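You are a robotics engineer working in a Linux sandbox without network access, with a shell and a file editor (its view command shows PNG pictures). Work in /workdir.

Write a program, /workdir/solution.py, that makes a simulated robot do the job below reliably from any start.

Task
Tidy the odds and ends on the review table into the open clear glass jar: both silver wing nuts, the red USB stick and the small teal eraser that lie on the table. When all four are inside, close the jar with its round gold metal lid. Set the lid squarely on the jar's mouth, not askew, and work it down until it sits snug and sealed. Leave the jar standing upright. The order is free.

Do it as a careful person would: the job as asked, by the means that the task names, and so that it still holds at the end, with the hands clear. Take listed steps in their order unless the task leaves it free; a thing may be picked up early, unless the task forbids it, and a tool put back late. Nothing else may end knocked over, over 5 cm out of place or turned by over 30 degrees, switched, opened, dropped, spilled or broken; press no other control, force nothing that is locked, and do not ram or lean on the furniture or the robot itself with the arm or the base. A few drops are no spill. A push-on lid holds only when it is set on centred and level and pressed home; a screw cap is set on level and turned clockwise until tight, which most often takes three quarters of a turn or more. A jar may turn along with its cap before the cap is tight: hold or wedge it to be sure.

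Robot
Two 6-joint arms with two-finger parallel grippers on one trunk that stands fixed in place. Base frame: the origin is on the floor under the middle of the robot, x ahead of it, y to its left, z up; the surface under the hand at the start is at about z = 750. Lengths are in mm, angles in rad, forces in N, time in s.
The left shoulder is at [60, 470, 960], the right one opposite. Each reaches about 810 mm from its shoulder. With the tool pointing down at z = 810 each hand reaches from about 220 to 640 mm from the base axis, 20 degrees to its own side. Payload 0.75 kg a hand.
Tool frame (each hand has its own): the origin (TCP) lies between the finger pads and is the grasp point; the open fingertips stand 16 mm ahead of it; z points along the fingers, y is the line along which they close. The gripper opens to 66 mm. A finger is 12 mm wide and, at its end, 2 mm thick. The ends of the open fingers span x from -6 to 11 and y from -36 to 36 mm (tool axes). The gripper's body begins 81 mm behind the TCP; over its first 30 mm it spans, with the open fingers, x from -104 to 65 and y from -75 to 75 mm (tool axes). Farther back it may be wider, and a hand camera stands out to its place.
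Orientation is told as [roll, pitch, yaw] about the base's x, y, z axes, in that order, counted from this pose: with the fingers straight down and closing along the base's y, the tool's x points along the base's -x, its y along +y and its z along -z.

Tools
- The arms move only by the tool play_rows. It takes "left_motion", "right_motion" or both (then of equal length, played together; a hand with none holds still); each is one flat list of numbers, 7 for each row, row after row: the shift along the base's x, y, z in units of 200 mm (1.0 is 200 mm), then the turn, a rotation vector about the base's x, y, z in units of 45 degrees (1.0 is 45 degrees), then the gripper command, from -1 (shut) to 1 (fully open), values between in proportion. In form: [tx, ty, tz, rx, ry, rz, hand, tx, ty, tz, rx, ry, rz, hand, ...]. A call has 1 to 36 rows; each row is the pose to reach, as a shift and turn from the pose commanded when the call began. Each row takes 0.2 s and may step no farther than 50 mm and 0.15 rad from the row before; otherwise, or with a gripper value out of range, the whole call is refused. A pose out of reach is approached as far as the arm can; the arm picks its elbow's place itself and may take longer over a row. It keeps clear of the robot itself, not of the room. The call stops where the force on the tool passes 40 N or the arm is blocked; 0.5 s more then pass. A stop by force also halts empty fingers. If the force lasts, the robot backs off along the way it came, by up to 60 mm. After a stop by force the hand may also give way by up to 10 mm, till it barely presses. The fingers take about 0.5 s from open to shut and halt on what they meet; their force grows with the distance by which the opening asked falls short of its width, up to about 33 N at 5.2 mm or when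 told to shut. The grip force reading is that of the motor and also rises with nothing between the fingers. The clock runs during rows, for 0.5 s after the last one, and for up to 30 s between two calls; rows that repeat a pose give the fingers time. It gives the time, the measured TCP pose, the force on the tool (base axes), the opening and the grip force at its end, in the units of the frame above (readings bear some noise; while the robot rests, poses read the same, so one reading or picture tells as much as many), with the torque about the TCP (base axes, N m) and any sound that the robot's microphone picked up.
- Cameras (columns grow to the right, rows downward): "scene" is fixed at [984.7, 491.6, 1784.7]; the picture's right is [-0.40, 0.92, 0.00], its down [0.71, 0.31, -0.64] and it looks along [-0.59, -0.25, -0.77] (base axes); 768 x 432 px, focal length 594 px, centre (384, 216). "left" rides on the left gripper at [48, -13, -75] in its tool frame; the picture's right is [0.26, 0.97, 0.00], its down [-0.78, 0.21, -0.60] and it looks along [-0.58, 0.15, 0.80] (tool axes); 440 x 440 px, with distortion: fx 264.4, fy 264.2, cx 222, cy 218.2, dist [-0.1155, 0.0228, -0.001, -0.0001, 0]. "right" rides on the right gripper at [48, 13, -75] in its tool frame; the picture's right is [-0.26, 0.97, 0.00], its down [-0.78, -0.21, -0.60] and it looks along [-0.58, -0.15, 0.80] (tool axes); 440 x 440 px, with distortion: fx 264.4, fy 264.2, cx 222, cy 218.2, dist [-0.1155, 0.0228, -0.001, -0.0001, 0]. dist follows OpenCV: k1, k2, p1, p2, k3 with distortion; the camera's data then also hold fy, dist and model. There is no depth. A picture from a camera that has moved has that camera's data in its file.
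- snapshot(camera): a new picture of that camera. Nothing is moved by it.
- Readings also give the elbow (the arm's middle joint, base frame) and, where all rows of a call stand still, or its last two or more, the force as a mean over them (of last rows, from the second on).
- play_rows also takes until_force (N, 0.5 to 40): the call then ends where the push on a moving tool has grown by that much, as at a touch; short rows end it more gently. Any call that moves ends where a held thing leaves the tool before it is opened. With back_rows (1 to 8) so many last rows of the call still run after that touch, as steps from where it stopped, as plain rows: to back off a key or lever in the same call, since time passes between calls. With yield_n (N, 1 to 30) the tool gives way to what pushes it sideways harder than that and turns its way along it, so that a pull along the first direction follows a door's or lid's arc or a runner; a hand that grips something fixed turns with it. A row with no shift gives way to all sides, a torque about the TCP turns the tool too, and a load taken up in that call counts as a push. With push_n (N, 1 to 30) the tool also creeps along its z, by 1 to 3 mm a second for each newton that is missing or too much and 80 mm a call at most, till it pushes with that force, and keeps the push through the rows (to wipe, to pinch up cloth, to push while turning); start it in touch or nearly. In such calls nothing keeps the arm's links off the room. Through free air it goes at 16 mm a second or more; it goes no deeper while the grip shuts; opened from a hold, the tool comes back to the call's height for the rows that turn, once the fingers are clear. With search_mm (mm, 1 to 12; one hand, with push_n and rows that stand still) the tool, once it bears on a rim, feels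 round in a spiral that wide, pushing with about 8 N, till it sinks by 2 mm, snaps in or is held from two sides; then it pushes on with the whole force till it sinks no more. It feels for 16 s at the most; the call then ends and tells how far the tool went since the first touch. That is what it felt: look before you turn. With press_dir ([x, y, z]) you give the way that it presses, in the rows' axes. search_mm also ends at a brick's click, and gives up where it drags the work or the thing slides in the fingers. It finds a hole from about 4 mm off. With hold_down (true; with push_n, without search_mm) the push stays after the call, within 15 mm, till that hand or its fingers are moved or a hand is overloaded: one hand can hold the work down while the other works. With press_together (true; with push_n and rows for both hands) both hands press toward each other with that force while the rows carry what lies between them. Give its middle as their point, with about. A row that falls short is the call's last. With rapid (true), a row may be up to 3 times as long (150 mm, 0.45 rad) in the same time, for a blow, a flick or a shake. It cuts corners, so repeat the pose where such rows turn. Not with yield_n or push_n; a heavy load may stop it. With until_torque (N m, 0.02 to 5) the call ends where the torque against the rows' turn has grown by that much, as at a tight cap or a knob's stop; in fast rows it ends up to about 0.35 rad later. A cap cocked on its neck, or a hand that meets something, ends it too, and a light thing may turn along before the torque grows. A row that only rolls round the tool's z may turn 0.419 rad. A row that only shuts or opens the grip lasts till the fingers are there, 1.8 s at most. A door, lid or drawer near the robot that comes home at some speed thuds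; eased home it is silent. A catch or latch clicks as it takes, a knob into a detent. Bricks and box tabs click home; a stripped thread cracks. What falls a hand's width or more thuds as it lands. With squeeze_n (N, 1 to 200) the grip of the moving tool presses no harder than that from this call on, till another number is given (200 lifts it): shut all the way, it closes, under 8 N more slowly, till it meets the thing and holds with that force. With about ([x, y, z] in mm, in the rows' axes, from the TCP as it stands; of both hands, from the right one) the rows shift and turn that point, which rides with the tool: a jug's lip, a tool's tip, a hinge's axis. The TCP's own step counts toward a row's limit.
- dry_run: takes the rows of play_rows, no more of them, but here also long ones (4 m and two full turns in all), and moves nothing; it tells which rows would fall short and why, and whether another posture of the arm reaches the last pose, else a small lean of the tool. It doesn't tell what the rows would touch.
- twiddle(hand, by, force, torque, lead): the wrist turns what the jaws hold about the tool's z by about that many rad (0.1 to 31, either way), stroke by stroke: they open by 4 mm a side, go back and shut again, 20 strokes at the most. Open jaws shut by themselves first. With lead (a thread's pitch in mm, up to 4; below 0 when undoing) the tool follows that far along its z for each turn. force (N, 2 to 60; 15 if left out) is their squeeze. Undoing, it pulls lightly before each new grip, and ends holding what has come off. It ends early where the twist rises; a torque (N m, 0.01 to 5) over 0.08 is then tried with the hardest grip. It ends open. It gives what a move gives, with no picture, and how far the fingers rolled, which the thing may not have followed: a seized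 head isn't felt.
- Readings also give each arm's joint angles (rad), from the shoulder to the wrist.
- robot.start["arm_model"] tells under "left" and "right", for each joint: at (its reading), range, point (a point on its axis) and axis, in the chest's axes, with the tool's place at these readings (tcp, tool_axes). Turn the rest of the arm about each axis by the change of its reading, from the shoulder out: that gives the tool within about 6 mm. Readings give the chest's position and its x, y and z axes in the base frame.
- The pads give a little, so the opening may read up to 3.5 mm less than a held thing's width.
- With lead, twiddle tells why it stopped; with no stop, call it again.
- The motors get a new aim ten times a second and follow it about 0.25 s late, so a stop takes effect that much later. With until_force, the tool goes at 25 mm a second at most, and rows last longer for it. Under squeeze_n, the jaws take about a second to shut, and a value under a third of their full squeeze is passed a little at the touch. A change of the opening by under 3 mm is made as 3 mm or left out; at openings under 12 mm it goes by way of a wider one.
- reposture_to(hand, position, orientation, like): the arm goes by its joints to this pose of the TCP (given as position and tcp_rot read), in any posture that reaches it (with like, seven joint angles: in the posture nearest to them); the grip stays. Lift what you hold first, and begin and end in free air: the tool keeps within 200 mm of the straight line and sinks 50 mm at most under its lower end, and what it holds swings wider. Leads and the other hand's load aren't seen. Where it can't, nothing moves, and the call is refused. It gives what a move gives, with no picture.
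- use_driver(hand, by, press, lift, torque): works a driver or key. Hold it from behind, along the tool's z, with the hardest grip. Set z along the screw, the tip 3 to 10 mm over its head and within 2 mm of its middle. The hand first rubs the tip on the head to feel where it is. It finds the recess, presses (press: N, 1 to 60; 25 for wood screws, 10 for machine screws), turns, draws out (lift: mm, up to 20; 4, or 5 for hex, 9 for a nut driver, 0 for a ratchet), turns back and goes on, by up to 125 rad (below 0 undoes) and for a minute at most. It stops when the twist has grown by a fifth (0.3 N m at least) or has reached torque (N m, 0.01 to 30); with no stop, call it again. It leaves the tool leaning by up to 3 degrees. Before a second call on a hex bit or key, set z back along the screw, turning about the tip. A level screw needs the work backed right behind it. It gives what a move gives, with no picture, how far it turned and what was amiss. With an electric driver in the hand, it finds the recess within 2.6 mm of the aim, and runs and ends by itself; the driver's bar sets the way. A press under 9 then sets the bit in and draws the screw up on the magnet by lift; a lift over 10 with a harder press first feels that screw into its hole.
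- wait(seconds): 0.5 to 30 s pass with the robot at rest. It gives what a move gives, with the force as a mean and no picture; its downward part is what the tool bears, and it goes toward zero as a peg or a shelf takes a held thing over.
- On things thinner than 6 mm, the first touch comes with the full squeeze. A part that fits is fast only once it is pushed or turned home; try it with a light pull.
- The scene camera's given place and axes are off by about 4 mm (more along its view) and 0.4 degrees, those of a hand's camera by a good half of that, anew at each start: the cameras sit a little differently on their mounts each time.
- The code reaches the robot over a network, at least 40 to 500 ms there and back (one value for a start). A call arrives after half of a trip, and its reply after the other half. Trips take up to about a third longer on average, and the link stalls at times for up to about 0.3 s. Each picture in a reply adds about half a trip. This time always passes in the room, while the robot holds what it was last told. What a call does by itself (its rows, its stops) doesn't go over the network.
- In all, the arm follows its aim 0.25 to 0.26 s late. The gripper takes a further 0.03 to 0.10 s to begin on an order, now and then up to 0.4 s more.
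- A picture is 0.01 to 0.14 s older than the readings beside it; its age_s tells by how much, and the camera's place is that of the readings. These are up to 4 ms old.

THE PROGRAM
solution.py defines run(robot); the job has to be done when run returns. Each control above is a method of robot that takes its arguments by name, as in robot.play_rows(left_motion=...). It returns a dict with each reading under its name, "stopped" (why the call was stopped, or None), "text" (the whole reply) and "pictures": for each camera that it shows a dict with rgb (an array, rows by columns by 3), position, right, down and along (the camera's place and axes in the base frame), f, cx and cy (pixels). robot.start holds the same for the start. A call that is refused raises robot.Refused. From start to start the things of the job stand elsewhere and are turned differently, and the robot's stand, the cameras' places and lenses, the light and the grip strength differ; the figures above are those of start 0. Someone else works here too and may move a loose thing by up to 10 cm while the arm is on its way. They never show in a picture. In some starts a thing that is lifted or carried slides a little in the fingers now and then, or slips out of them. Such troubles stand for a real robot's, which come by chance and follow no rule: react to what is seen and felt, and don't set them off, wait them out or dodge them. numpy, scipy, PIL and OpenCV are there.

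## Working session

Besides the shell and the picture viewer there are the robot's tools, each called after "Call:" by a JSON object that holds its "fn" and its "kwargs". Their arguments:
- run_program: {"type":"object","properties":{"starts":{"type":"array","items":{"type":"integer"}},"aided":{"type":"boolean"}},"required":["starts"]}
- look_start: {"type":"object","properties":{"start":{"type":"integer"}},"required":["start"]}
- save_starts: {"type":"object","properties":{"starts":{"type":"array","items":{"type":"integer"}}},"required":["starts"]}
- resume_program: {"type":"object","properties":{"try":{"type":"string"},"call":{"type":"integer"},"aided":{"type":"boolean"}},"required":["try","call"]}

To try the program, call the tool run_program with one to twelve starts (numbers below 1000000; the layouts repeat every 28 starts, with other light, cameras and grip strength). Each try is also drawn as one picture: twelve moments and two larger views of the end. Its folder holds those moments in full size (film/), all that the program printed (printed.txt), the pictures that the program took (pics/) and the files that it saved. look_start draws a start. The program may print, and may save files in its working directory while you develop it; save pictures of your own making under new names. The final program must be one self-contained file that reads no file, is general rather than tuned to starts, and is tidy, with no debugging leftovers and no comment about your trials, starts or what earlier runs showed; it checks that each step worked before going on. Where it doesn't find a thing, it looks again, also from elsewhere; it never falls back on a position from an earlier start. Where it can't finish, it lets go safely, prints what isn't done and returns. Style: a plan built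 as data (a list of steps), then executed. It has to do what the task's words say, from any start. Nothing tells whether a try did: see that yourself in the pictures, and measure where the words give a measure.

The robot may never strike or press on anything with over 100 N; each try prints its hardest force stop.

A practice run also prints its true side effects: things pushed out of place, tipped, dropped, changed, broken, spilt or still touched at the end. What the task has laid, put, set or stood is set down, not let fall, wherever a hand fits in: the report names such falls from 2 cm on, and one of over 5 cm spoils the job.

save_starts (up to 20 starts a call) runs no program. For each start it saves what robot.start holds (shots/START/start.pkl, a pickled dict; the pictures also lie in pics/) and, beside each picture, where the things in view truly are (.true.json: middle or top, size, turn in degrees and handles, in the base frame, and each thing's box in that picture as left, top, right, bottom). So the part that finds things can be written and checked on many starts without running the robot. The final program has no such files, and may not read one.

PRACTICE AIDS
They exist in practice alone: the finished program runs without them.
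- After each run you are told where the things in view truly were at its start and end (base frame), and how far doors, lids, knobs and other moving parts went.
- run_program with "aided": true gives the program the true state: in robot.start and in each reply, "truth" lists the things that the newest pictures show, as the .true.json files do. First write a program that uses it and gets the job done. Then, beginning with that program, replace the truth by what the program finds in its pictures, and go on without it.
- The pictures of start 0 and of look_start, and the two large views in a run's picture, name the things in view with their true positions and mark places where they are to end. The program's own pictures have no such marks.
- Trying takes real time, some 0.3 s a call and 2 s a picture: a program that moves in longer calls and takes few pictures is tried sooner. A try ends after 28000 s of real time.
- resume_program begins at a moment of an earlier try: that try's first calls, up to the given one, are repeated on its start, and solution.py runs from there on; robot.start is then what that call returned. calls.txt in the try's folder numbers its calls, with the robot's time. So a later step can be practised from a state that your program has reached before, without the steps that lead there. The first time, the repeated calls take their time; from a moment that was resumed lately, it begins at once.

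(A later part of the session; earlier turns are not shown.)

```bash
cd /workdir; cat src/10_geometry.py src/20_pictures.py
```

```text
"""Put two wing nuts, a USB stick and an eraser into a glass jar and press its lid on.

Lengths are in mm and angles in rad, in the robot's base frame. The arms' readings are off by
millimetres and degrees, so the program first calibrates both arms on the jar and the lid.
The job itself is the list PLAN at the end of this file.
"""
import itertools
from dataclasses import dataclass, field

import cv2
import numpy as np
from scipy.optimize import least_squares
from scipy.spatial.transform import Rotation

# ---------------------------------------------------------------- geometry

TABLE = 750.0
UP = np.array([0.0, 0.0, 1.0])
JAR_RADIUS, JAR_BORE, JAR_HEIGHT = 42.5, 39.4, 94.0
RIM = TABLE + JAR_HEIGHT
LID_RADIUS, LID_HEIGHT, PLUG_RADIUS, PLUG_HEIGHT = 42.5, 25.0, 37.0, 10.0
TIMER_RADIUS, TIMER_TOP = 31.0, TABLE + 62.0

UPPER_ARM, FOREARM, HAND = 305.9, 300.0, 199.7
SHOULDER = {"left": np.array([60.0, 470.0, 960.0]), "right": np.array([60.0, -470.0, 960.0])}
SIDE = {"left": 1, "right": -1}
JOINT_LIMITS = np.array([[-3.0, 3.0], [-3.1, -0.2], [0.2, 2.85], [-3.0, 3.0], [-1.78, 2.15], [-2.95, 2.95]])
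TOOL_DOWN = np.diag([-1.0, 1.0, -1.0])
FLANGE = np.array([[0.0, 0.0, 1.0], [0.0, 1.0, 0.0], [-1.0, 0.0, 0.0]])
OPEN = 66.0
TIP = np.array([2.5, 0.0, 16.5])
# Sections of a finger in tool axes: z, x from, x to, and y from, y to beyond half the opening.
FINGER = np.array([[16.5, -2.5, 7.5, 0, 2.5], [-12, -12, 16, 2.7, 14.6], [-29, -18, 22, 4.4, 22],
                   [-45, -25, 29, 5.9, 27], [-54, -20, 24, 6.8, 28], [-80, -20, 24, 8, 28]])
# Boxes of the gripper's body in tool axes: rail, front bracket, camera and wrist.
BODY = [((-34, 36), (-75, 75), (-115, -81)), ((-110, -34), (-40, 40), (-138, -86)),
        ((36, 65), (-35, 35), (-111, -79)), ((-35, 35), (-38, 38), (-230, -115))]


class Failure(Exception):
    """A step that did not work."""


def turn(vector):
    return Rotation.from_rotvec(vector).as_matrix()


def turn_vector(matrix):
    return Rotation.from_matrix(matrix).as_rotvec()


def rot_x(a):
    return np.array([[1, 0, 0], [0, np.cos(a), -np.sin(a)], [0, np.sin(a), np.cos(a)]])


def rot_y(a):
    return np.array([[np.cos(a), 0, np.sin(a)], [0, 1, 0], [-np.sin(a), 0, np.cos(a)]])


def rot_z(a):
    return np.array([[np.cos(a), -np.sin(a), 0], [np.sin(a), np.cos(a), 0], [0, 0, 1]])


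def norm(v):
    return np.linalg.norm(v, axis=-1)


def unit(v):
    return v / np.maximum(norm(v), 1e-9)[..., None]


def heading(a):
    return np.array([np.cos(a), np.sin(a), 0.0])


def at_height(p, z):
    return np.array([p[0], p[1], z], float)


def apart(a, b):
    """Distance seen from above."""
    return float(np.hypot(a[0] - b[0], a[1] - b[1]))


def bearing(side, p):
    return np.arctan2(p[1] - SHOULDER[side][1], p[0] - SHOULDER[side][0])


def attitude(azimuth, lean, roll=0.0):
    """Tool axes: leaning from straight down toward the azimuth, then rolled about the fingers."""
    return rot_z(azimuth) @ rot_y(-lean) @ TOOL_DOWN @ rot_z(roll)


def forward(side, q):
    upper = rot_z(q[0]) @ rot_y(q[1])
    fore = upper @ rot_y(q[2])
    hand = fore @ rot_x(q[3]) @ rot_y(q[4]) @ rot_x(q[5])
    return SHOULDER[side] + UPPER_ARM * upper[:, 0] + FOREARM * fore[:, 0] + HAND * hand[:, 0], hand @ FLANGE


def inverse(side, p, axes, like=None):
    """Joint angles for a pose, with the wrist nearest to `like` or else least rolled; None if too far."""
    w = p - HAND * axes[:, 2] - SHOULDER[side]
    cosine = (w @ w - UPPER_ARM ** 2 - FOREARM ** 2) / (2 * UPPER_ARM * FOREARM)
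    if abs(cosine) > 1:
        return None
    elbow, base = np.arccos(cosine), np.arctan2(w[1], w[0])
    shoulder = (np.arctan2(-w[2], np.hypot(w[0], w[1]))
                - np.arctan2(FOREARM * np.sin(elbow), UPPER_ARM + FOREARM * cosine))
    m = (rot_z(base) @ rot_y(shoulder + elbow)).T @ axes @ FLANGE.T
    options = [np.array([base, shoulder, elbow, np.arctan2(s * m[1, 0], -s * m[2, 0]),
                         s * np.arccos(np.clip(m[0, 0], -1, 1)), np.arctan2(s * m[0, 1], s * m[0, 2])])
               for s in (1, -1)]
    return min(options, key=lambda q: abs(q[3]) if like is None else np.abs(q - like)[3:].sum())


def read_pose(reply, side):
    axes = Rotation.from_euler("xyz", reply[side + "_tcp_rot"]).as_matrix() @ TOOL_DOWN
    return np.array(reply[side + "_position"], float), axes


def read_joints(reply, side):
    j, s = reply[side + "_joint angles"], -SIDE[side]
    q = np.array([s * j[0], j[1] - 1.3744, j[3] - 0.196, s * j[4], j[5], s * j[6]])
    finer = inverse(side, *read_pose(reply, side), like=q)
    return finer if finer is not None and np.abs(finer - q).max() < 0.02 else q


def rings(profile, count=64):
    """Points of a body of revolution, from (radius, height) pairs."""
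    a = np.linspace(0, 2 * np.pi, count, endpoint=False)
    return np.concatenate([np.c_[r * np.cos(a), r * np.sin(a), np.full(count, z)] for r, z in profile])


def box(xs, ys, zs, spacing=1e3):
    grid = [np.linspace(a, b, int((b - a) // spacing) + 2) for a, b in (xs, ys, zs)]
    points = np.array(list(itertools.product(*grid)), float)
    return points[((points == points.min(0)) | (points == points.max(0))).any(1)]


def finger_points(opening, side):
    z = np.linspace(FINGER[0, 0], FINGER[-1, 0], 25)
    x0, x1, y0, y1 = (np.interp(-z, -FINGER[:, 0], FINGER[:, k]) for k in range(1, 5))
    return np.concatenate([np.c_[x0 + t * (x1 - x0), side * (opening / 2 + y), z]
                           for t in (0, 0.25, 0.5, 0.75, 1) for y in (y0, y1)])


BODY_POINTS = np.concatenate([box(*b, spacing=18) for b in BODY])


def hand_points(opening):
    return np.concatenate([finger_points(opening, 1), finger_points(opening, -1), BODY_POINTS])


def clearance(points, posts):
    """Least distance of points from upright cylinders (centre, radius, bottom, top)."""
    least = 100.0
    for centre, radius, bottom, top in posts:
        out = np.hypot(points[:, 0] - centre[0], points[:, 1] - centre[1]) - radius
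        over = np.maximum(points[:, 2] - top, bottom - points[:, 2])
        gap = np.hypot(np.maximum(out, 0), np.maximum(over, 0)) + np.minimum(np.maximum(out, over), 0)
        least = min(least, gap.min())
    return least


# ---------------------------------------------------------------- pictures

CAMERA_MOUNT = {"left": (np.array([47.7, -12.6, -74.6]), turn(np.radians([31.17, 23.98, -72.44]))),
                "right": (np.array([47.7, 12.6, -74.8]), turn(np.radians([25.68, 33.35, -100.82])))}


class Camera:
    """A lens and its place; `axes` holds the picture's right, down and along as rows."""

    def __init__(self, picture):
        self.place = np.array(picture["position"], float)
        self.axes = Rotation.from_matrix([picture[k] for k in ("right", "down", "along")]).as_matrix()
        self.focal = np.array([picture["f"], picture.get("fy", picture["f"])], float)
        self.centre = np.array([picture["cx"], picture["cy"]], float) - 0.5
        self.dist = np.array(picture.get("dist", np.zeros(5)), float)

    def flat(self, points):
        q = (points - self.place) @ self.axes.T
        return q[..., :2] / np.maximum(q[..., 2:], 1.0)

    def bulge(self, u):
        k1, k2, _, _, k3 = self.dist
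        r = np.minimum((u * u).sum(-1, keepdims=True), 4)
        return 1 + r * (k1 + r * (k2 + r * k3))

    def pixel(self, points):
        u = self.flat(points)
        skew = self.dist[[3, 2]]
        shear = 2 * u * (u @ skew)[..., None] + (u * u).sum(-1, keepdims=True) * skew
        return self.centre + self.focal * (u * self.bulge(u) + shear)

    def ray(self, pixels):
        seen = u = (np.asarray(pixels, float) - self.centre) / self.focal
        for _ in range(12):
            u = seen / self.bulge(u)
        return unit(np.concatenate([u, np.ones_like(u[..., :1])], -1) @ self.axes)

    def on_level(self, pixels, z):
        ray = self.ray(pixels)
        return self.place + ray * (z - self.place[2]) / np.minimum(ray[..., 2:], -1e-3)


class View(Camera):
    """A picture with its colour gradients and a mask of what the robot does not hide."""

    def __init__(self, picture, name, joints=None):
        super().__init__(picture)
        self.name, self.joints = name, joints
        self.given = (self.place, self.axes)
        self.rgb = np.ascontiguousarray(picture["rgb"][..., :3], np.uint8)
        self.free = np.pad(np.ones(np.array(self.rgb.shape[:2]) - 6, np.uint8), 3)
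        r, g, b = cv2.GaussianBlur(self.rgb.astype(np.float32), (0, 0), 0.8).transpose(2, 0, 1)
        self.colour = np.stack([0.7 * (r + g + b) / 3, r - g, g - b], -1)
        self.gx, self.gy = cv2.Sobel(self.colour, -1, 1, 0) / 8, cv2.Sobel(self.colour, -1, 0, 1) / 8
        self.edge_maps = {}

    def hide(self, points, margin):
        q = (points - self.place) @ self.axes.T
        ahead = (q[:, 2] > 2) & (norm(q[:, :2]) < 1.7 * q[:, 2])
        if ahead.sum() > 2:
            hull = cv2.convexHull(self.pixel(points[ahead]).astype(np.int32))
            cv2.fillPoly(self.free, [hull], 0)
            cv2.polylines(self.free, [hull], True, 0, 2 * margin)

    def shows(self, pixels):
        height, width = self.free.shape
        i = np.clip(np.round(pixels), 0, [width - 1, height - 1]).astype(int)
        return self.free[i[..., 1], i[..., 0]] > 0


def normals(view, points, tangents, inside):
    """Unit normals in the picture to a curve, pointing toward `inside`."""
    pixels = view.pixel(points)
    d = unit(view.pixel(points + tangents / 2) - view.pixel(points - tangents / 2))
    n = np.c_[-d[:, 1], d[:, 0]]
    return n * np.sign(((view.pixel(inside) - pixels) * n).sum(1, keepdims=True))


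def silhouette(view, body, count):
    """Evenly spread points on the outline of a convex body, and their inward normals."""
    u = view.flat(body)
    hull = cv2.convexHull((u * 1000).astype(np.float32), returnPoints=False)[:, 0]
    hull = np.r_[hull, hull[0]]
    arc = np.r_[0, np.cumsum(norm(np.diff(u[hull], axis=0)))]
    t = np.linspace(0, arc[-1], 2 * count + 1)
    curve = np.stack([np.interp(t, arc, body[hull, k]) for k in range(3)], -1)
    points = curve[1::2]
    return points, normals(view, points, np.diff(curve[::2], axis=0), body.mean(0))


class Outline:
    """A thing known by its edges. `tint` is the way its colour differs from what lies around it."""

    def __init__(self, body, tint, contrast):
        self.body, self.tint, self.contrast = body, np.array(tint), contrast
        self.middle = (body.min(0) + body.max(0)) / 2

    def edges(self, view, origin, axes):
        return silhouette(view, origin + self.body @ axes.T, 110)

    def strength(self, along, across):
        size = norm(along)
        return size * np.clip(0.65 + along @ self.tint / (size + 1e-6), 0.15, 1), norm(across)

    def edge_map(self, view, sector):
        if (self, sector) not in view.edge_maps:
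            c, s = np.cos(sector * np.pi / 12), np.sin(sector * np.pi / 12)
            along, across = self.strength(c * view.gx + s * view.gy, c * view.gy - s * view.gx)
            e = np.maximum(along - across, 0).astype(np.float32)
            e = cv2.GaussianBlur(e / (e + self.contrast), (0, 0), 0.8)
            view.edge_maps[self, sector] = np.where(view.free > 0, e, 0.12)
        return view.edge_maps[self, sector]

    def sweep(self, view, points, inward, radius):
        """The shift in the picture at which the edges match best, with its score."""
        total = np.zeros((2 * radius + 1,) * 2, np.float32)
        sectors = np.round(np.arctan2(inward[:, 1], inward[:, 0]) * 12 / np.pi).astype(int) % 24
        for (x, y), sector in zip(view.pixel(points), sectors):
            total += cv2.warpAffine(self.edge_map(view, sector), np.array([[1, 0, radius - x], [0, 1, radius - y]]),
                                    total.shape, borderValue=0.12)
        y, x = np.unravel_index(total.argmax(), total.shape)
        return total.max() / len(points), np.array([x - radius, y - radius])

    def snap(self, view, points, inward, reach):
        """The picture's edge near each point, whether there is one, and whether the point is in sight."""
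        pixels, t = view.pixel(points), np.arange(-reach - 0.5, reach + 0.51, 0.25)
        line = (pixels[:, None] + t[None, :, None] * inward[:, None]).astype(np.float32)
        gx, gy = (cv2.remap(g, line[..., 0], line[..., 1], cv2.INTER_CUBIC) for g in (view.gx, view.gy))
        nx, ny = inward[:, None, :1], inward[:, None, 1:]
        along, across = self.strength(nx * gx + ny * gy, nx * gy - ny * gx)
        e = along[:, 1:-1]
        peak = (e >= along[:, 2:]) & (e >= along[:, :-2]) & (e > 1.3 * across[:, 1:-1])
        value = e * peak * np.exp(-0.5 * (t[1:-1] / reach) ** 2)
        hits = pixels + t[value.argmax(1) + 1, None] * inward
        in_sight = view.shows(pixels) & view.shows(hits)
        return hits, in_sight & (value.max(1) > 0.4 * self.contrast), in_sight

    def locate(self, view, origin, axes=np.eye(3), radius=12, depth=0.04, wobble=0.05):
        """Fit the thing's place and tilt, starting from a guess; None if its edges aren't there."""
        score, guess, offset = -1, origin, axes @ self.middle
        for k in np.arange(-depth, depth + 1e-6, 0.02) + 1:
            middle = view.place + (origin + offset - view.place) * k
            match, shift = self.sweep(view, *self.edges(view, middle - offset, axes), radius)
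            if match > score:
                ray = view.ray(view.pixel(middle) + shift)
                score, guess = match, view.place + ray * norm(middle - view.place) - offset
        x, spread = np.r_[guess, 0, 0], np.r_[[5 + 2 * depth * norm(guess - view.place)] * 3, wobble, wobble]
        start = x.copy()
        for reach in (4, 3, 2, 1.5):
            tilted = turn([*x[3:], 0]) @ axes
            points, inward = self.edges(view, x[:3], tilted)
            hits, found, in_sight = self.snap(view, points, inward, reach)
            if found.sum() < 20:
                return None
            own = ((points - x[:3]) @ tilted @ axes.T)[found]

            def residuals(y):
                miss = view.pixel(y[:3] + own @ turn([*y[3:], 0]).T) - hits[found]
                return np.r_[(miss * inward[found]).sum(1), 0.5 * (y - start) / spread]

            fit = least_squares(residuals, x, loss="cauchy", f_scale=reach / 4, x_scale=[1, 1, 1, 0.01, 0.01])
            x = fit.x
        share = (np.abs(fit.fun[:-5]) < 0.9).sum() / in_sight.sum()
        if share < 0.6:
            return None
        return Sighting(view.name, view.joints, view.given, (view.place, view.axes), x[:3], turn([*x[3:], 0]) @ axes,
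                        np.linalg.inv(fit.jac.T @ fit.jac) * 0.6 ** 2, score, share, in_sight.mean())


class JarOutline(Outline):
    """The jar also shows the near side of its mouth."""

    def edges(self, view, origin, axes):
        points, inward = super().edges(view, origin, axes)
        eye = (view.place - origin) @ axes
        if norm(eye[:2]) < 60 or eye[2] < JAR_HEIGHT + 15:
            return points, inward
        a = np.arctan2(eye[1], eye[0]) + np.linspace(-0.75, 0.75, 30) * np.arccos(JAR_RADIUS / norm(eye[:2]))
        radial, mouth = np.c_[np.cos(a), np.sin(a), 0 * a] @ axes.T, origin + JAR_HEIGHT * axes[:, 2]
        lip = mouth + JAR_BORE * radial
        return np.r_[points, lip], np.r_[inward, -normals(view, lip, np.cross(axes[:, 2], radial), mouth)]


class FingerOutline(Outline):
    """Three straight edges of each open finger, in tool axes."""
    LINES = [((8.21, 3.24, 15.29), (13.82, 14.55, -11.85), 25), ((7.48, 0.05, 16.72), (-2.51, 0.01, 16.4), 10),
             ((-2.43, 0.19, 14.47), (-20.19, 5.02, -35.98), 30)]

    def edges(self, view, origin, axes):
        points = np.concatenate([np.linspace(a, b, n) for a, b, n in self.LINES]) + [0, OPEN / 2, 0]
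        tangents = np.concatenate([np.tile(unit(np.subtract(b, a)), (n, 1)) for a, b, n in self.LINES])
        inside = np.tile([0, OPEN / 2 + 8, -15], (len(points), 1))
        points, tangents, inside = (np.r_[a, a * [1, -1, 1]] @ axes.T for a in (points, tangents, inside))
        return origin + points, normals(view, origin + points, tangents, origin + inside)


@dataclass
class Sighting:
    """A thing's pose as one picture shows it, with the camera's pose as given and as then assumed."""
    camera: str
    joints: np.ndarray
    given: tuple
    assumed: tuple
    origin: np.ndarray
    axes: np.ndarray
    covariance: np.ndarray
    score: float
    share: float
    in_sight: float

    def tilt(self):
        return float(np.arccos(np.clip(self.axes[2, 2], -1, 1)))

    def on_level(self, z):
        """The best place given that the thing stands upright at this height."""
        known = np.r_[z - self.origin[2], self.axes[1, 2], -self.axes[0, 2]]
        doubt = self.covariance[2:, 2:] + np.diag([0.7, 0.005, 0.005]) ** 2
        return at_height(self.origin[:2] + self.covariance[:2, 2:] @ np.linalg.solve(doubt, known), z)


JAR = JarOutline(rings([(39.8, 0.4), (41.9, 1.3), (42.6, 3.4), (42.6, 93.6), (41.8, 94.5)]), (0.15, -1, 0), 3.0)
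LID = Outline(rings([(41.4, 9.4), (42.4, 10.4), (42.4, 23.1), (40.9, 24.6)]), (0, -0.4, 1), 5.0)
FINGERS = FingerOutline(np.zeros((1, 3)), (-0.7, -0.7, 0), 5.0)
```

```bash
cd /workdir; cat src/30_calibration.py src/40_arm.py
```

```text
# ---------------------------------------------------------------- calibration

class Calibration:
    """The errors of the arms and cameras, fitted to sightings of things that stand still.

    An arm has six joint offsets, a shift and a turn of its foot, and a turn of its camera.
    The scene camera has a shift and a turn. A landmark is an upright thing at a known height.
    """
    ARM_SPREAD = np.r_[np.radians([0.8, 0.6, 0.7, 3, 2, 2]), 6, 6, 4, np.radians([0.15] * 3 + [0.15] * 3)]
    SPREAD = {"left": ARM_SPREAD, "right": ARM_SPREAD, "scene": np.r_[4, 4, 5, np.radians([0.3] * 3)]}

    def __init__(self):
        self.error = {name: np.zeros_like(spread) for name, spread in self.SPREAD.items()}
        self.mount_shifts = {side: [] for side in SIDE}
        self.landmarks, self.sightings = [], []

    def true_pose(self, side, q):
        e = self.error[side]
        p, axes = forward(side, q + e[:6])
        foot = turn(e[9:12])
        return SHOULDER[side] + foot @ (p - SHOULDER[side]) + e[6:9], foot @ axes

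    def joints_for(self, side, p, axes, like=None):
        """The joint readings at which the tool truly has this pose; None if it is out of reach."""
        e = self.error[side]
        back = turn(-e[9:12])
        q = inverse(side, SHOULDER[side] + back @ (p - e[6:9] - SHOULDER[side]), back @ axes, like)
        if q is None or (q - e[:6] < JOINT_LIMITS[:, 0]).any() or (q - e[:6] > JOINT_LIMITS[:, 1]).any():
            return None
        return q - e[:6]

    def mount_shift(self, side):
        return np.median(self.mount_shifts[side], axis=0) if self.mount_shifts[side] else np.zeros(3)

    def camera_pose(self, name, joints, given):
        e, (place, axes) = self.error[name], given
        if name == "scene":
            return place + e[:3], axes @ turn(-e[3:])
        (p0, axes0), (p1, axes1) = forward(name, joints), self.true_pose(name, joints)
        return (p1 + axes1 @ ((place - p0) @ axes0 + self.mount_shift(name)),
                axes @ axes0 @ turn(-e[12:]) @ axes1.T)

    def correct(self, view):
        view.place, view.axes = self.camera_pose(view.name, view.joints, view.given)

    def measure_mount(self, side, picture):
        """Find from the open fingers in a picture where the camera really sits on the hand."""
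        view = View(picture, side)
        view.place, view.axes = CAMERA_MOUNT[side]
        seen = FINGERS.locate(view, np.zeros(3), radius=24, depth=0.08, wobble=0.001)
        if seen and seen.share > 0.8:
            self.mount_shifts[side].append(-seen.origin)

    def landmark(self, place):
        self.landmarks.append(np.array(place, float))
        return len(self.landmarks) - 1

    def add(self, seen, landmark):
        ray = seen.origin - seen.assumed[0]
        distance = norm(ray)
        covariance = seen.covariance + np.diag([0.4 + 0.001 * distance] * 3 + [0.008] * 2) ** 2
        covariance[:3, :3] += np.outer(ray, ray) * (3e-5 * distance) ** 2
        self.sightings.append((seen, landmark, np.linalg.inv(np.linalg.cholesky(covariance))))

    def misfits(self):
        rows = []
        for seen, landmark, weight in self.sightings:
            place, axes = self.camera_pose(seen.camera, seen.joints, seen.given)
            change = seen.assumed[1].T @ axes
            origin = seen.assumed[0] + change @ (self.landmarks[landmark] - place)
            lean = change[:, 2] - seen.axes[:, 2]
            rows.append(weight @ np.r_[origin - seen.origin, -lean[1], lean[0]])
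        return np.array(rows)

    def solve(self):
        """Fit all errors and landmarks; sightings that disagree with the rest count for little."""
        def unpack(x):
            for name, spread in self.SPREAD.items():
                self.error[name], x = x[:len(spread)] * spread, x[len(spread):]
            self.landmarks = [at_height(xy, old[2]) for xy, old in zip(x.reshape(-1, 2), self.landmarks)]

        def residuals(x):
            unpack(x)
            return np.r_[self.misfits().ravel(), x[:len(errors)], (x[len(errors):] - places) / 50]

        errors = np.concatenate([self.error[name] / spread for name, spread in self.SPREAD.items()])
        places = np.ravel([p[:2] for p in self.landmarks])
        x = np.r_[errors, places]
        for scales in ((20, 10, 5, 4), (4, 3, 3)):
            r = residuals(x)
            jacobian = np.array([residuals(x + 1e-3 * e) - r for e in np.eye(len(x))]).T / 1e-3
            n = 5 * len(self.sightings)
            for scale in scales:
                weight = np.ones(len(r))
                weight[:n] = np.repeat(1 / np.hypot(1, norm(r[:n].reshape(-1, 5)) / scale), 5)
                x = x - np.linalg.lstsq(jacobian * weight[:, None], r * weight, rcond=None)[0]
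                r = residuals(x)


# ---------------------------------------------------------------- motion

class Arm:
    """One arm, moved in calibrated coordinates.

    Friction makes each joint trail its command by up to SLACK, so the command is led by that much.
    """
    SLACK = np.radians([0.13, 0.85, 0.5, 0.15, 0.25, 0.1])

    def __init__(self, job, side):
        self.job, self.side = job, side
        self.opening = OPEN
        self.lead = np.zeros(6)

    @property
    def joints(self):
        return read_joints(self.job.reading, self.side)

    @property
    def width(self):
        return self.job.reading[self.side + "_width"]

    def pose(self, q=None):
        return self.job.calibration.true_pose(self.side, self.joints if q is None else q)

    def solve(self, p, axes, like=None):
        return self.job.calibration.joints_for(self.side, p, axes, like)

    def play(self, path, openings=None, **options):
        """Follow joint waypoints, one row each; tells why the arm was stopped, if it was."""
        openings = np.broadcast_to(self.opening if openings is None else openings, len(path))
        while len(path):
            start = before = self.joints
            first = last = forward(self.side, start + self.lead)
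            rows, lead, done = [], self.lead, 0
            for q, opening in zip(path, openings):
                new_lead = np.clip(lead + 25 * (q - before), -self.SLACK, self.SLACK)
                goal = forward(self.side, q + new_lead)
                shift, twist = goal[0] - last[0], turn_vector(goal[1] @ last[1].T)
                parts = int(max(norm(shift) / 48, norm(twist) / 0.14)) + 1
                if len(rows) + parts > 36:
                    break
                for t in np.arange(1, parts + 1) / parts:
                    rows.append(np.r_[(last[0] + t * shift - first[0]) / 200,
                                      turn_vector(turn(t * twist) @ last[1] @ first[1].T) / (np.pi / 4),
                                      np.clip(2 * opening / OPEN - 1, -1, 1)])
                before, lead, last, self.opening, done = q, new_lead, goal, float(opening), done + 1
            if not done:
                raise Failure(f"the {self.side} arm is far from its way")
            reply = self.job.call("play_rows", **{self.side + "_motion": np.ravel(rows).tolist()}, **options)
            self.lead = np.clip(before + lead - self.joints, -self.SLACK, self.SLACK)
            if reply["stopped"]:
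                return reply["stopped"]
            path, openings = path[done:], openings[done:]
        return None

    def straight(self, p, axes, step, start=None):
        """Joint waypoints along a straight line; None if any is out of reach."""
        q = self.joints if start is None else start
        p0, axes0 = self.pose(q)
        twist = turn_vector(axes @ axes0.T)
        count = int(max(norm(p - p0) / step, norm(twist) / min(0.1, step / 150))) + 1
        path = []
        for t in np.arange(1, count + 1) / count:
            q = self.solve(p0 + t * (p - p0), turn(t * twist) @ axes0, like=q)
            if q is None:
                return None
            path.append(q)
        return path

    def line(self, p, axes=None, step=15, **options):
        path = self.straight(p, self.pose()[1] if axes is None else axes, step)
        if path is None:
            raise Failure(f"the {self.side} arm can't reach {np.round(p)}")
        return self.play(path + path[-1:], **options)

    def reach(self, p, axes, step=15, tolerance=1.5):
        """Move straight to a pose in free air and correct until the fingertips are there."""
        for _ in range(5):
            if self.line(p, axes, step):
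                raise Failure(f"the {self.side} hand met something on its way")
            here, axes_here = self.pose()
            if norm(here - p) < tolerance and norm(turn_vector(axes_here @ axes.T)) < 0.012 * tolerance:
                return
        if norm(here - p) > 3 + tolerance:
            raise Failure(f"the {self.side} hand doesn't get to {np.round(p)}")

    def swing(self, q):
        """Go by the joints to a posture in free air."""
        start = self.joints
        if start[4] * q[4] < 0:
            p, axes = forward(self.side, q)
            s = -SIDE[self.side]
            self.job.call("reposture_to", hand=self.side, position=p.tolist(),
                          orientation=Rotation.from_matrix(axes @ TOOL_DOWN).as_euler("xyz").tolist(),
                          like=[s * q[0], q[1] + 1.3744, 0.0, q[2] + 0.196, s * q[3], q[4], s * q[5]])
            self.lead = np.zeros(6)
            return
        poses = [forward(self.side, start + t * (q - start)) for t in np.linspace(0, 1, 9)]
        rows = sum(max(norm(a[0] - b[0]) / 32, norm(turn_vector(a[1] @ b[1].T)) / 0.11)
                   for a, b in zip(poses, poses[1:]))
        t = np.linspace(0, 1, int(rows) + 3)[1:]
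        t = 0.5 * t + 0.25 * (1 - np.cos(np.pi * t))
        if self.play(start + np.r_[t, 1][:, None] * (q - start)):
            raise Failure(f"the {self.side} hand met something on its way")

    def grip(self, opening, rows=3, **options):
        self.play([self.joints] * rows, opening, **options)
```

```bash
cd /workdir; cat dev/job0.py dev/x2.py dev/tail_dev.py dev/build.sh dev/ld.py dev/show.py
```

```text
class Job:
    def __init__(self, robot):
        self.robot, self.reading = robot, robot.start
        self.calibration = Calibration()
        self.arms = {side: Arm(self, side) for side in SIDE}

    def call(self, control, **arguments):
        reply = getattr(self.robot, control)(**arguments)
        if "time" in reply:
            self.reading = reply
        return reply

    def look(self, name):
        picture = self.call("snapshot", camera=name)["pictures"][name]
        view = View(picture, name, None if name == "scene" else self.arms[name].joints)
        if name != "scene" and self.arms[name].width > OPEN - 0.5 and len(self.calibration.mount_shifts[name]) < 4:
            self.calibration.measure_mount(name, picture)
        self.calibration.correct(view)
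        if name != "scene":
            p, axes = self.arms[name].pose()
            for side in (1, -1):
                view.hide(p + finger_points(self.arms[name].width, side) @ axes.T, 6)
        return view

    def park(self, side):
        arm = self.arms[side]
        p = np.array([280.0, SIDE[side] * 470, 1000])
        arm.swing(arm.solve(p, attitude(0, 0)))

    def viewpoints(self, side, targets, count):
        arm, (mount, lens) = self.arms[side], CAMERA_MOUNT[side]
        rng, found = np.random.default_rng(0), []
        for _ in range(4000):
            target = targets[rng.integers(len(targets))]
            axes = attitude(bearing(side, target) + rng.uniform(-0.8, 0.8), rng.uniform(-0.1, 1.1), rng.uniform(-1.9, 1.9))
            eye = unit(np.array([rng.uniform(-0.45, 0.45), rng.uniform(-0.55, 0.1), 1])) * rng.uniform(170, 280)
            p = target - axes @ (mount + eye @ lens)
            q = arm.solve(p, axes)
            if q is None or p[2] < 925 or p[0] < 230 or q[2] < 0.35 or q[4] < 0.3 or abs(q[3]) > 1.3 or q[2] > 2.4:
                continue
            spots = np.array([((t + d - p) @ axes - mount) @ lens.T for t in targets for d in (-20 * UP, 20 * UP)])
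            x, y = (spots[:, :2] / spots[:, 2:]).T
            clear = (spots[:, 2] > 0) & (y > -0.68) & (((np.abs(x) < 0.6) & (y < -0.42)) | ((np.abs(x) < 0.15) & (y < 0.3)))
            shown = clear.reshape(-1, 2).all(1).sum()
            if shown and (p + BODY_POINTS @ axes.T)[:, 2].min() > 915:
                found.append((q, shown))
        postures, shown = (np.array(a) for a in zip(*found))
        scale, chosen = np.array([3, 2, 2, 1.5, 1.5, 0.7]), []
        distance = norm((postures - postures.mean(0)) * scale)
        for _ in range(count):
            chosen.append(postures[np.argmax(distance * (0.6 + 0.4 * shown))])
            distance = np.min([norm((postures - q) * scale) for q in chosen], axis=0)
        return sorted(chosen, key=lambda q: q[5] + q[3] * np.cos(q[4]))

    def calibrate(self):
        cal = self.calibration
        for side in SIDE: self.park(side)
        marks = {JAR: cal.landmark(at_height(tru('glass storage jar')[0]['centre'], TABLE)), LID: cal.landmark(at_height(tru('lid')[0]['centre'], TIMER_TOP))}
        self.marks = marks
        view = self.look('scene')
        for shape, mark in marks.items():
            seen = shape.locate(view, cal.landmarks[mark], depth=0, wobble=0.01)
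            if seen: cal.add(seen, mark)
        for side in ('right', 'left'):
            for k, q in enumerate(self.viewpoints(side, [cal.landmarks[m] + s.middle for s, m in marks.items()], 6)):
                self.arms[side].swing(q)
                view = self.look(side)
                for shape, mark in marks.items():
                    seen = shape.locate(view, cal.landmarks[mark], radius=36, depth=0.1)
                    if seen and seen.in_sight > 0.6:
                        cal.add(seen, mark); 0
                if k in (1, 5): cal.solve()
            self.park(side)
        note('misfit', norm(cal.misfits()))
        for n, e in cal.error.items(): note(n, np.degrees(e[:6]) if n != 'scene' else e[:3], e[6:9])
        note('landmarks', cal.landmarks, tru('glass storage jar')[0]['centre'], tru('lid')[0]['centre'])
        keep('cal', (cal.error, cal.mount_shifts, cal.landmarks))

def st(job, tag, side='right'):
    r = job.reading
    note(tag, job.arms[side].pose()[0], 'w', r[side+'_width'], 'gf', r[side+'_finger_force'], 'F', r[side+'_force'], r['stopped'], [l for l in r['text'].split('\n') if 'sound' in l or 'heard' in l or 'click' in l])
def tl(tag):
    l, j = tru('lid')[0], tru('glass storage jar')[0]
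    note('   truth', tag, 'lid', l['centre'], l['tilt'], l['foot_top_z'], 'jar', j['centre'], j['tilt'])
def run(robot):
    job = Job(robot); job.calibrate(); cal = job.calibration
    arm = job.arms['right']; lid = cal.landmarks[job.marks[LID]]; jar = cal.landmarks[job.marks[JAR]]
    left = job.arms['left']
    az = bearing('right', lid); axes = attitude(az, np.radians(82), np.pi/2)
    tip = lid + [0,0,12.5] - 30*heading(az); p = tip - axes @ TIP
    arm.swing(arm.solve(p - 45*heading(az) + [0,0,100], axes))
    arm.reach(p - 45*heading(az) + [0,0,5], axes)
    seen = LID.locate(job.look('right'), lid); note('lid', seen.origin - lid); p += seen.origin - lid
    arm.opening = 34
    arm.reach(p - 20*heading(az), axes); st(job, 'pre')
    arm.line(p, axes, step=5); st(job, 'in'); note('err', arm.pose()[0]-p); job.look('right'); tl('in')
    arm.grip(0, 5); st(job, 'shut'); job.look('right'); tl('shut')
    arm.line(p + [0,0,70], axes, step=8); st(job, 'up')
    P, A = arm.pose(); view = job.look('right'); tl('up')
    seen = LID.locate(view, lid + P - p, wobble=0.15); note('held', seen.origin - (lid+P-p), np.degrees(turn_vector(seen.axes)), seen.share, seen.in_sight, np.sqrt(np.diag(seen.covariance))*[1,1,1,57,57])
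    own_o, own_up = (seen.origin - P) @ A, seen.axes[:,2] @ A; note('own', own_o, own_up*100)
    az = bearing('right', jar); phi = np.radians(9)
    up = rot_z(az) @ rot_y(phi) @ UP
    A2 = attitude(az, np.radians(82) - phi, np.pi/2); A2 = turn(np.cross(A2 @ own_up, up)) @ A2
    o = at_height(jar, RIM - 1.0) - 0.5*heading(az); p2 = o - A2 @ own_o
    arm.swing(arm.solve(p2 + [0,0,40], A2)); arm.reach(p2 + [0,0,20], A2); st(job, 'over')
    lp = at_height(jar, 935) - 75*heading(bearing('left', jar)); left.swing(left.solve(lp, attitude(bearing('left', jar), 0.35)))
    def both(tag, guess):
        for side in ('left', 'right'):
            view = job.look(side); seen = LID.locate(view, guess, turn(np.cross(UP, up)), wobble=0.15); sj = JAR.locate(view, jar)
            if seen: note(tag, side, 'lid', seen.origin - at_height(jar, RIM), np.degrees(turn_vector(seen.axes)), seen.share, seen.in_sight, 'jar', sj and sj.on_level(TABLE) - jar)
        tl(tag)
    both('over', o + [0,0,20])
    arm.reach(p2 + [0,0,12], A2, tolerance=1.0)
    arm.line(p2, A2, step=3); st(job, 'down'); note('err', arm.pose()[0]-p2); both('down', o)
    w = arm.width
    path = arm.straight(p2 + 3*A2[:,1], A2, 1.0); arm.play(path + path[-1:]*2, w + 8); st(job, 'open'); both('open', o)
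    arm.line(p2 + 3*A2[:,1] - 25*heading(az), A2, step=3); st(job, 'out'); both('out', o - [0,0,3])
    arm.line(p2 - 30*heading(az) + [0,0,80], A2)
    job.park('left')
    A3 = attitude(az, np.radians(25)); p3 = at_height(jar, RIM + 25) - A3 @ TIP
    arm.opening = 0
    arm.swing(arm.solve(p3 + [0,0,50], A3)); arm.reach(p3 + [0,0,5], A3); st(job, 'above')
    for d in (8, 14, 20, 26, 34, 42):
        arm.line(arm.pose()[0] - [0,0,8], A3, step=3); st(job, 'press'); job.look('scene'); tl('press')
        if job.reading['stopped']: break
    arm.line(p3 + [0,0,50], A3); job.look('right'); job.look('scene'); tl('end')

import pickle, traceback, time as _time
np.set_printoptions(precision=1, suppress=True, linewidth=170)
class _Rec:
    def __init__(s, robot): s._r = robot; s.log = [('start', {}, robot.start)]; s.start = robot.start; s.Refused = robot.Refused; s.notes=[]
    def __getattr__(s, name):
        f = getattr(s._r, name)
        def g(**kw):
            r = f(**kw); s.log.append((name, kw, r)); return r
        return g
_REC = None
def note(*a):
    line = f"[{len(_REC.log)-1}] " + ' '.join(str(round(x, 2) if isinstance(x, float) else x) for x in a)
    _REC.notes.append(line)
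def keep(key, value): _REC.log[-1][1].setdefault('_keep', []).append((key, value))
def tru(name):
    for n, kw, r in reversed(_REC.log):
        t = [t for t in r.get('truth', []) if t['name'] == name]
        if t: return t
_run = run
def run(robot):
    global _REC
    _REC = _Rec(robot); t0 = _time.process_time()
    try: _run(_REC)
    except Exception: print(traceback.format_exc()[-900:])
    finally:
        note('cpu', _time.process_time() - t0)
        open('notes.txt', 'w').write('\n'.join(_REC.notes) + '\n')
        pickle.dump(_REC.log, open('log.pkl', 'wb'))
#!/bin/bash
cd /workdir; cat "$@" dev/tail_dev.py > solution.py; python3 -m py_compile solution.py
import glob,pickle,sys,json,os
for f in sorted(glob.glob('/workdir/src/[1-8]*.py')): exec(compile(open(f).read(),f,'exec'))
np.set_printoptions(precision=2, suppress=True, linewidth=170)
def load(run):
    d=sorted(glob.glob(f'/workdir/runs/{run}*'))[-1]; return pickle.load(open(d+'/log.pkl','rb'))
def grid(o,c):
    o=list(o)
    while len(o)%c: o.append(o[0]*0)
    return np.vstack([np.hstack(o[i:i+c]) for i in range(0,len(o),c)])
def things(s):
    d={}
    for t in json.load(open(f'/workdir/shots/{s}/pics/000_scene.true.json'))['things']: d.setdefault(t['name'],[]).append(t)
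    return d
import sys
from ld import *
# show.py run cols scale idx...
L=load(sys.argv[1]);o=[];sc=float(sys.argv[3])
for i in map(int,sys.argv[4:]):
    for h,pic in L[i][2]['pictures'].items():
        if i==0 and h!='scene': continue
        im=pic['rgb'][...,::-1]
        im=im[::-1,::-1] if h!='scene' else cv2.copyMakeBorder(im[:,164:604],0,8,0,0,0)
        im=cv2.resize(im,None,fx=sc,fy=sc,interpolation=cv2.INTER_CUBIC if sc>1 else cv2.INTER_AREA);cv2.putText(im,f'{i} {h}',(4,14),0,.5,(0,255,255));o.append(im)
cv2.imwrite('/workdir/pics/a.png',grid(o,int(sys.argv[2])))
```

View /workdir/start0/pics/000_scene.png

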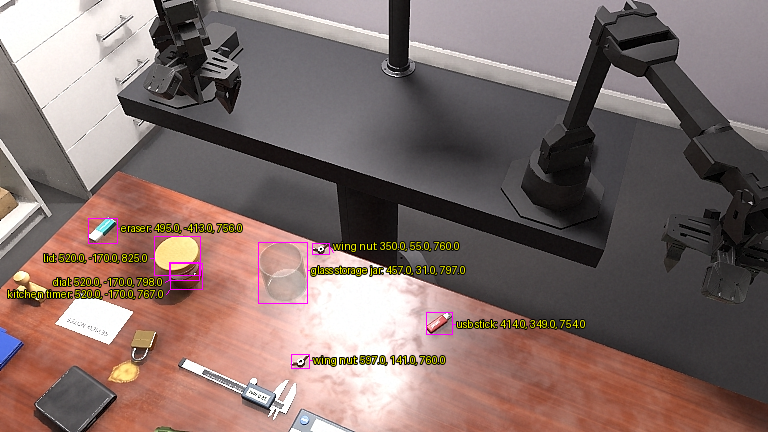

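```bash
cd /workdir; cat shots/0/pics/000_scene.true.json | head -c 3500; echo; cat runs/007_start12/notes.txt; cat dev/crops.py dev/mont.py; ls runs/007_start12 runs/007_start12/film
```

```text
{"time_s": 0.0, "things": [{"name": "wing nut", "centre": [597.0, 141.0, 760.0], "size": [38.0, 12.0, 19.0], "yaw": -36.0, "tilt": 0, "foot_top_z": [750.0, 769.0], "box": [291, 354, 309, 368]}, {"name": "glass storage jar", "centre": [457.0, 31.0, 797.0], "size": [85.0, 85.0, 94.0], "yaw": 167.0, "tilt": 0, "foot_top_z": [750.0, 844.0], "box": [258, 242, 307, 303]}, {"name": "wing nut", "centre": [350.0, 55.0, 760.0], "size": [38.0, 12.0, 19.0], "yaw": 138.0, "tilt": 0, "foot_top_z": [750.0, 769.0], "box": [312, 243, 329, 254]}, {"name": "usb stick", "centre": [414.0, 349.0, 754.0], "size": [58.0, 18.0, 9.0], "yaw": 152.0, "tilt": 0, "foot_top_z": [750.0, 759.0], "box": [426, 312, 452, 334]}, {"name": "eraser", "centre": [495.0, -413.0, 756.0], "size": [62.0, 22.0, 12.0], "yaw": -5.0, "tilt": 0, "foot_top_z": [750.0, 762.0], "box": [88, 218, 117, 243]}, {"name": "lid", "centre": [520.0, -170.0, 825.0], "size": [85.0, 85.0, 25.0], "yaw": -90.0, "tilt": 0, "foot_top_z": [812.0, 837.0], "box": [154, 236, 200, 275]}, {"name": "dial", "centre": [520.0, -170.0, 798.0], "moves": "turns", "axis": [0.0, 0.0, -1.0], "pivot": [520.0, -170.0, 789.0], "now": 0.0, "shut_open": [0.0, 355.0], "box": [169, 262, 199, 280]}, {"name": "kitchen timer", "centre": [520.0, -170.0, 767.0], "size": [62.0, 62.0, 34.0], "yaw": -90.0, "tilt": 0, "foot_top_z": [750.0, 784.0], "box": [170, 263, 202, 289]}]}
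[30] misfit [1.2 3.3 1.3 1.  1.9 0.4 1.  0.9 0.4 0.4 1.5 0.6 0.5 0.2 0.6 0.9 0.4 1.  0.7 1.  0.7 0.9 0.8 1.1]
[30] left [-1.3  0.4  0.1  5.3  0.7 -2.6] [-2.  -1.9  1.2]
[30] right [-0.4  0.2  0.   2.5  1.4  0.5] [ 6.4 -1.4  2.1]
[30] scene [-1.9  1.5  1.8] []
[30] landmarks [array([409.3,   9.1, 750. ]), array([ 469.2, -166.7,  812. ])] [411.0, 6.0, 797.0] [470.0, -170.0, 825.0]
[35] lid [-0.4 -0.5  1.3]
[37] pre [ 418.1 -208.   828.2] w 34.0 gf 0.0 F [-7.2, -3.9, 8.0] None []
[38] in [ 433.8 -196.8  827.3] w 34.0 gf 0.0 F [-6.9, -5.5, 7.3] None []
[38] err [ 0.8  0.  -0.7]
[39]    truth in lid [470.0, -170.0, 825.0] 0 [812.0, 837.0] jar [411.0, 6.0, 797.0] 0
[40] shut [ 434.1 -196.6  827.1] w 24.8 gf 24.2 F [-3.5, -4.7, 10.0] None []
[41]    truth shut lid [470.0, -170.0, 825.0] 0 [812.0, 838.0] jar [411.0, 6.0, 797.0] 0
[42] up [ 432.9 -197.4  894.9] w 24.8 gf 24.6 F [6.5, 4.5, -10.4] None []
[43]    truth up lid [469.0, -171.0, 892.0] 0 [879.0, 905.0] jar [411.0, 6.0, 797.0] 0
[43] held [-1.3 -0.6  1.4] [-0.2  0.6  0. ] 0.94 0.82 [0.2 0.1 0.1 0.2 0.1]
[43] own [ 2.9 -7.6 47.2] [  0.1  99.  -14. ]
[46] over [386.9 -26.7 883.4] w 24.8 gf 24.5 F [8.3, 9.0, -4.1] None []
[48] over left lid [ 0.2  0.9 17.5] [-6.5  5.   0. ] 0.85 1.0 jar [-0.4  0.3  0. ]
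[49] over right lid [ 0.2  0.1 18.7] [-6.9  5.1  0. ] 0.85 0.83 jar [2.4 3.2 0. ]
[49]    truth over lid [412.0, 8.0, 875.0] 8 [853.0, 896.0] jar [411.0, 6.0, 797.0] 0
[54] down [386.2 -27.1 866.8] w 24.8 gf 24.1 F [-8.2, -7.5, 7.4] None []
[54] err [0.1 0.6 2.7]
[55] down left lid [0.2 0.6 0.9] [-6.9  4.6 -0. ] 0.82 1.0 jar [-0.6  0.4  0. ]
[56] down right lid [0.1 0.3 2.4] [-7.   5.1  0. ] 0.86 0.82 jar [ 0.2 -0.   0. ]
[56]    truth down lid [412.0, 8.0, 858.0] 8 [837.0, 879.0] jar [411.0, 6.0, 797.0] 0
[57] open [387.  -26.5 867.2] w 32.9 gf 0.4 F [-3.4, -5.2, -10.0] None []
[58] open left lid [ 0.4  0.8 -3.2] [-8.7  6.1 -0. ] 0.83 1.0 jar [-0.3  0.2  0. ]
[59] open right lid [ 0.7  0.8 -2.8] [-7.9  4.9 -0.1] 0.69 0.93 jar [0.2 0.  0. ]
[59]    truth open lid [413.0, 9.0, 854.0] 11 [830.0, 878.0] jar [411.0, 6.0, 797.0] 0
[60] out [372.  -47.8 867.8] w 32.8 gf 0.1 F [8.2, 10.1, -10.1] None []
[61] out left lid [ 0.4 -0.3 -9.4] [-0.6 -0.1 -0. ] 0.97 1.0 jar [ 1.1 -0.3  0. ]
[62] out right lid [12.5  3.9 -5.4] [-6.1  4.5  0. ] 0.67 0.85 jar [0.6 0.6 0. ]
[62]    truth out lid [411.0, 6.0, 848.0] 0 [836.0, 861.0] jar [411.0, 7.0, 797.0] 0
[69] above [407.7   6.  889.9] w 0.0 gf 18.7 F [-0.4, 0.9, -6.5] None []
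[70] press [406.7   4.3 883.7] w 0.0 gf 18.8 F [4.5, 8.3, 3.9] None []
[71]    truth press lid [411.0, 6.0, 848.0] 0 [836.0, 861.0] jar [411.0, 7.0, 797.0] 0
[72] press [406.3   2.9 879.1] w 0.0 gf 19.0 F [-2.1, -2.0, 6.1] None []
[73]    truth press lid [412.0, 7.0, 848.0] 0 [835.0, 861.0] jar [411.0, 7.0, 797.0] 0
[74] press [406.6   3.4 878. ] w 0.0 gf 19.0 F [-6.7, -9.5, 11.7] None ['heard: snap']
[75]    truth press lid [411.0, 7.0, 847.0] 0 [834.0, 860.0] jar [411.0, 7.0, 797.0] 0
[76] press [408.    5.2 877.8] w 0.0 gf 19.4 F [-13.5, -16.6, 13.0] None []
[77]    truth press lid [411.0, 7.0, 847.0] 0 [834.0, 860.0] jar [411.0, 7.0, 797.0] 0
[78] press [410.    6.9 878.3] w 0.0 gf 18.5 F [-10.8, -15.0, 19.1] None []
[79]    truth press lid [413.0, 8.0, 848.0] 1 [834.0, 862.0] jar [412.0, 7.0, 798.0] 1
[80] press [412.5   9.9 879.8] w 0.0 gf 19.1 F [-14.4, -20.9, 21.8] None []
[81]    truth press lid [415.0, 10.0, 849.0] 3 [833.0, 865.0] jar [413.0, 8.0, 799.0] 3
[84]    truth end lid [412.0, 7.0, 847.0] 0 [834.0, 860.0] jar [412.0, 7.0, 797.0] 0
[84] cpu 14.79
import cv2,numpy as np,json,sys
def crops(name,W,H,mul,n=40):
    out=[]
    for s in range(n):
        d=json.load(open(f'/workdir/shots/{s}/pics/000_scene.true.json'))
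        im=cv2.imread(f'/workdir/shots/{s}/pics/000_scene.png')
        for t in [t for t in d['things'] if t['name']==name]:
            b=t['box']; cx=(b[0]+b[2])/2; cy=(b[1]+b[3])/2
            M=np.array([[mul,0,W/2-mul*cx],[0,mul,H/2-mul*cy]])
            o=cv2.warpAffine(im,M,(W,H),flags=cv2.INTER_CUBIC); cv2.putText(o,str(s),(2,12),0,0.4,(0,255,255)); out.append(o)
    return out
def grid(o,c):
    while len(o)%c: o.append(o[0]*0)
    return np.vstack([np.hstack(o[i:i+c]) for i in range(0,len(o),c)])
cv2.imwrite('/workdir/pics/a.png',np.vstack([grid(crops('glass storage jar',160,190,2.2),10),grid(crops('wing nut',100,90,3),16)]))
import sys,cv2,numpy as np
# usage: mont.py out cols scale rot files...
out,cols,sc,rot=sys.argv[1],int(sys.argv[2]),float(sys.argv[3]),int(sys.argv[4])
ims=[]
for f in sys.argv[5:]:
    im=cv2.imread(f)
    if rot and im.shape[0]==440: im=im[::-1,::-1].copy()
    im=cv2.resize(im,None,fx=sc,fy=sc,interpolation=cv2.INTER_CUBIC if sc>1 else cv2.INTER_AREA)
    cv2.putText(im,f.split('/')[-1][:-4],(4,14),0,0.5,(0,255,255),1)
    ims.append(im)
H=max(i.shape[0] for i in ims);W=max(i.shape[1] for i in ims)
ims=[cv2.copyMakeBorder(i,0,H-i.shape[0],0,W-i.shape[1],0) for i in ims]
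while len(ims)%cols: ims.append(np.zeros_like(ims[0]))
cv2.imwrite(out,np.vstack([np.hstack(ims[i:i+cols]) for i in range(0,len(ims),cols)]))
runs/007_start12:
calls.txt
film
film.png
log.pkl
notes.txt
pics
printed.txt
solution.py

runs/007_start12/film:
00_0s.png
01_17s.png
02_32s.png
03_55s.png
04_68s.png
05_93s.png
06_107s.png
07_128s.png
08_142s.png
09_147s.png
10_150s.png
11_154s.png
```

```bash
cd /workdir/dev; cat > t12.py <<'E'
from ld import *
out={}
for run in ('005_start3','005_start12','007_start12','003_start0','004_start5'):
    d=f'/workdir/runs/{run}/pics'
    fs=sorted(glob.glob(d+'/*.png')); print(run,len(fs),os.listdir(d)[:6])
E
python3 t12.py; cat /workdir/runs/007_start12/pics/$(ls /workdir/runs/007_start12/pics | grep json | sed -n 8p) | head -c 1500
```

```text
005_start3 32 ['088_left.png', '021_right.json', '083_left.json', '056_right.png', '028_right.json', '005_right.png']
005_start12 32 ['088_left.png', '021_right.json', '083_left.json', '056_right.png', '028_right.json', '005_right.png']
007_start12 36 ['090_scene.png', '100_scene.json', '032_left.json', '056_right.png', '016_right.json', '098_scene.json']
003_start0 8 ['000_scene.png', '000_left.json', '016_left.json', '003_right.png', '000_left.png', '021_scene.png']
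004_start5 10 ['021_right.json', '007_left.json', '014_right.json', '022_scene.json', '000_scene.png', '000_left.json']
{"position": [350.5, -331.8, 1009.1], "right": [-0.9469, 0.317, -0.0537], "down": [0.0313, 0.257, 0.9659], "along": [0.32, 0.9129, -0.2534], "f": 264.4, "cx": 222.0, "cy": 218.2, "fy": 264.2, "dist": [-0.1155, 0.0228, -0.001, -0.0001, 0], "model": "radial", "age_s": 0.052}
```

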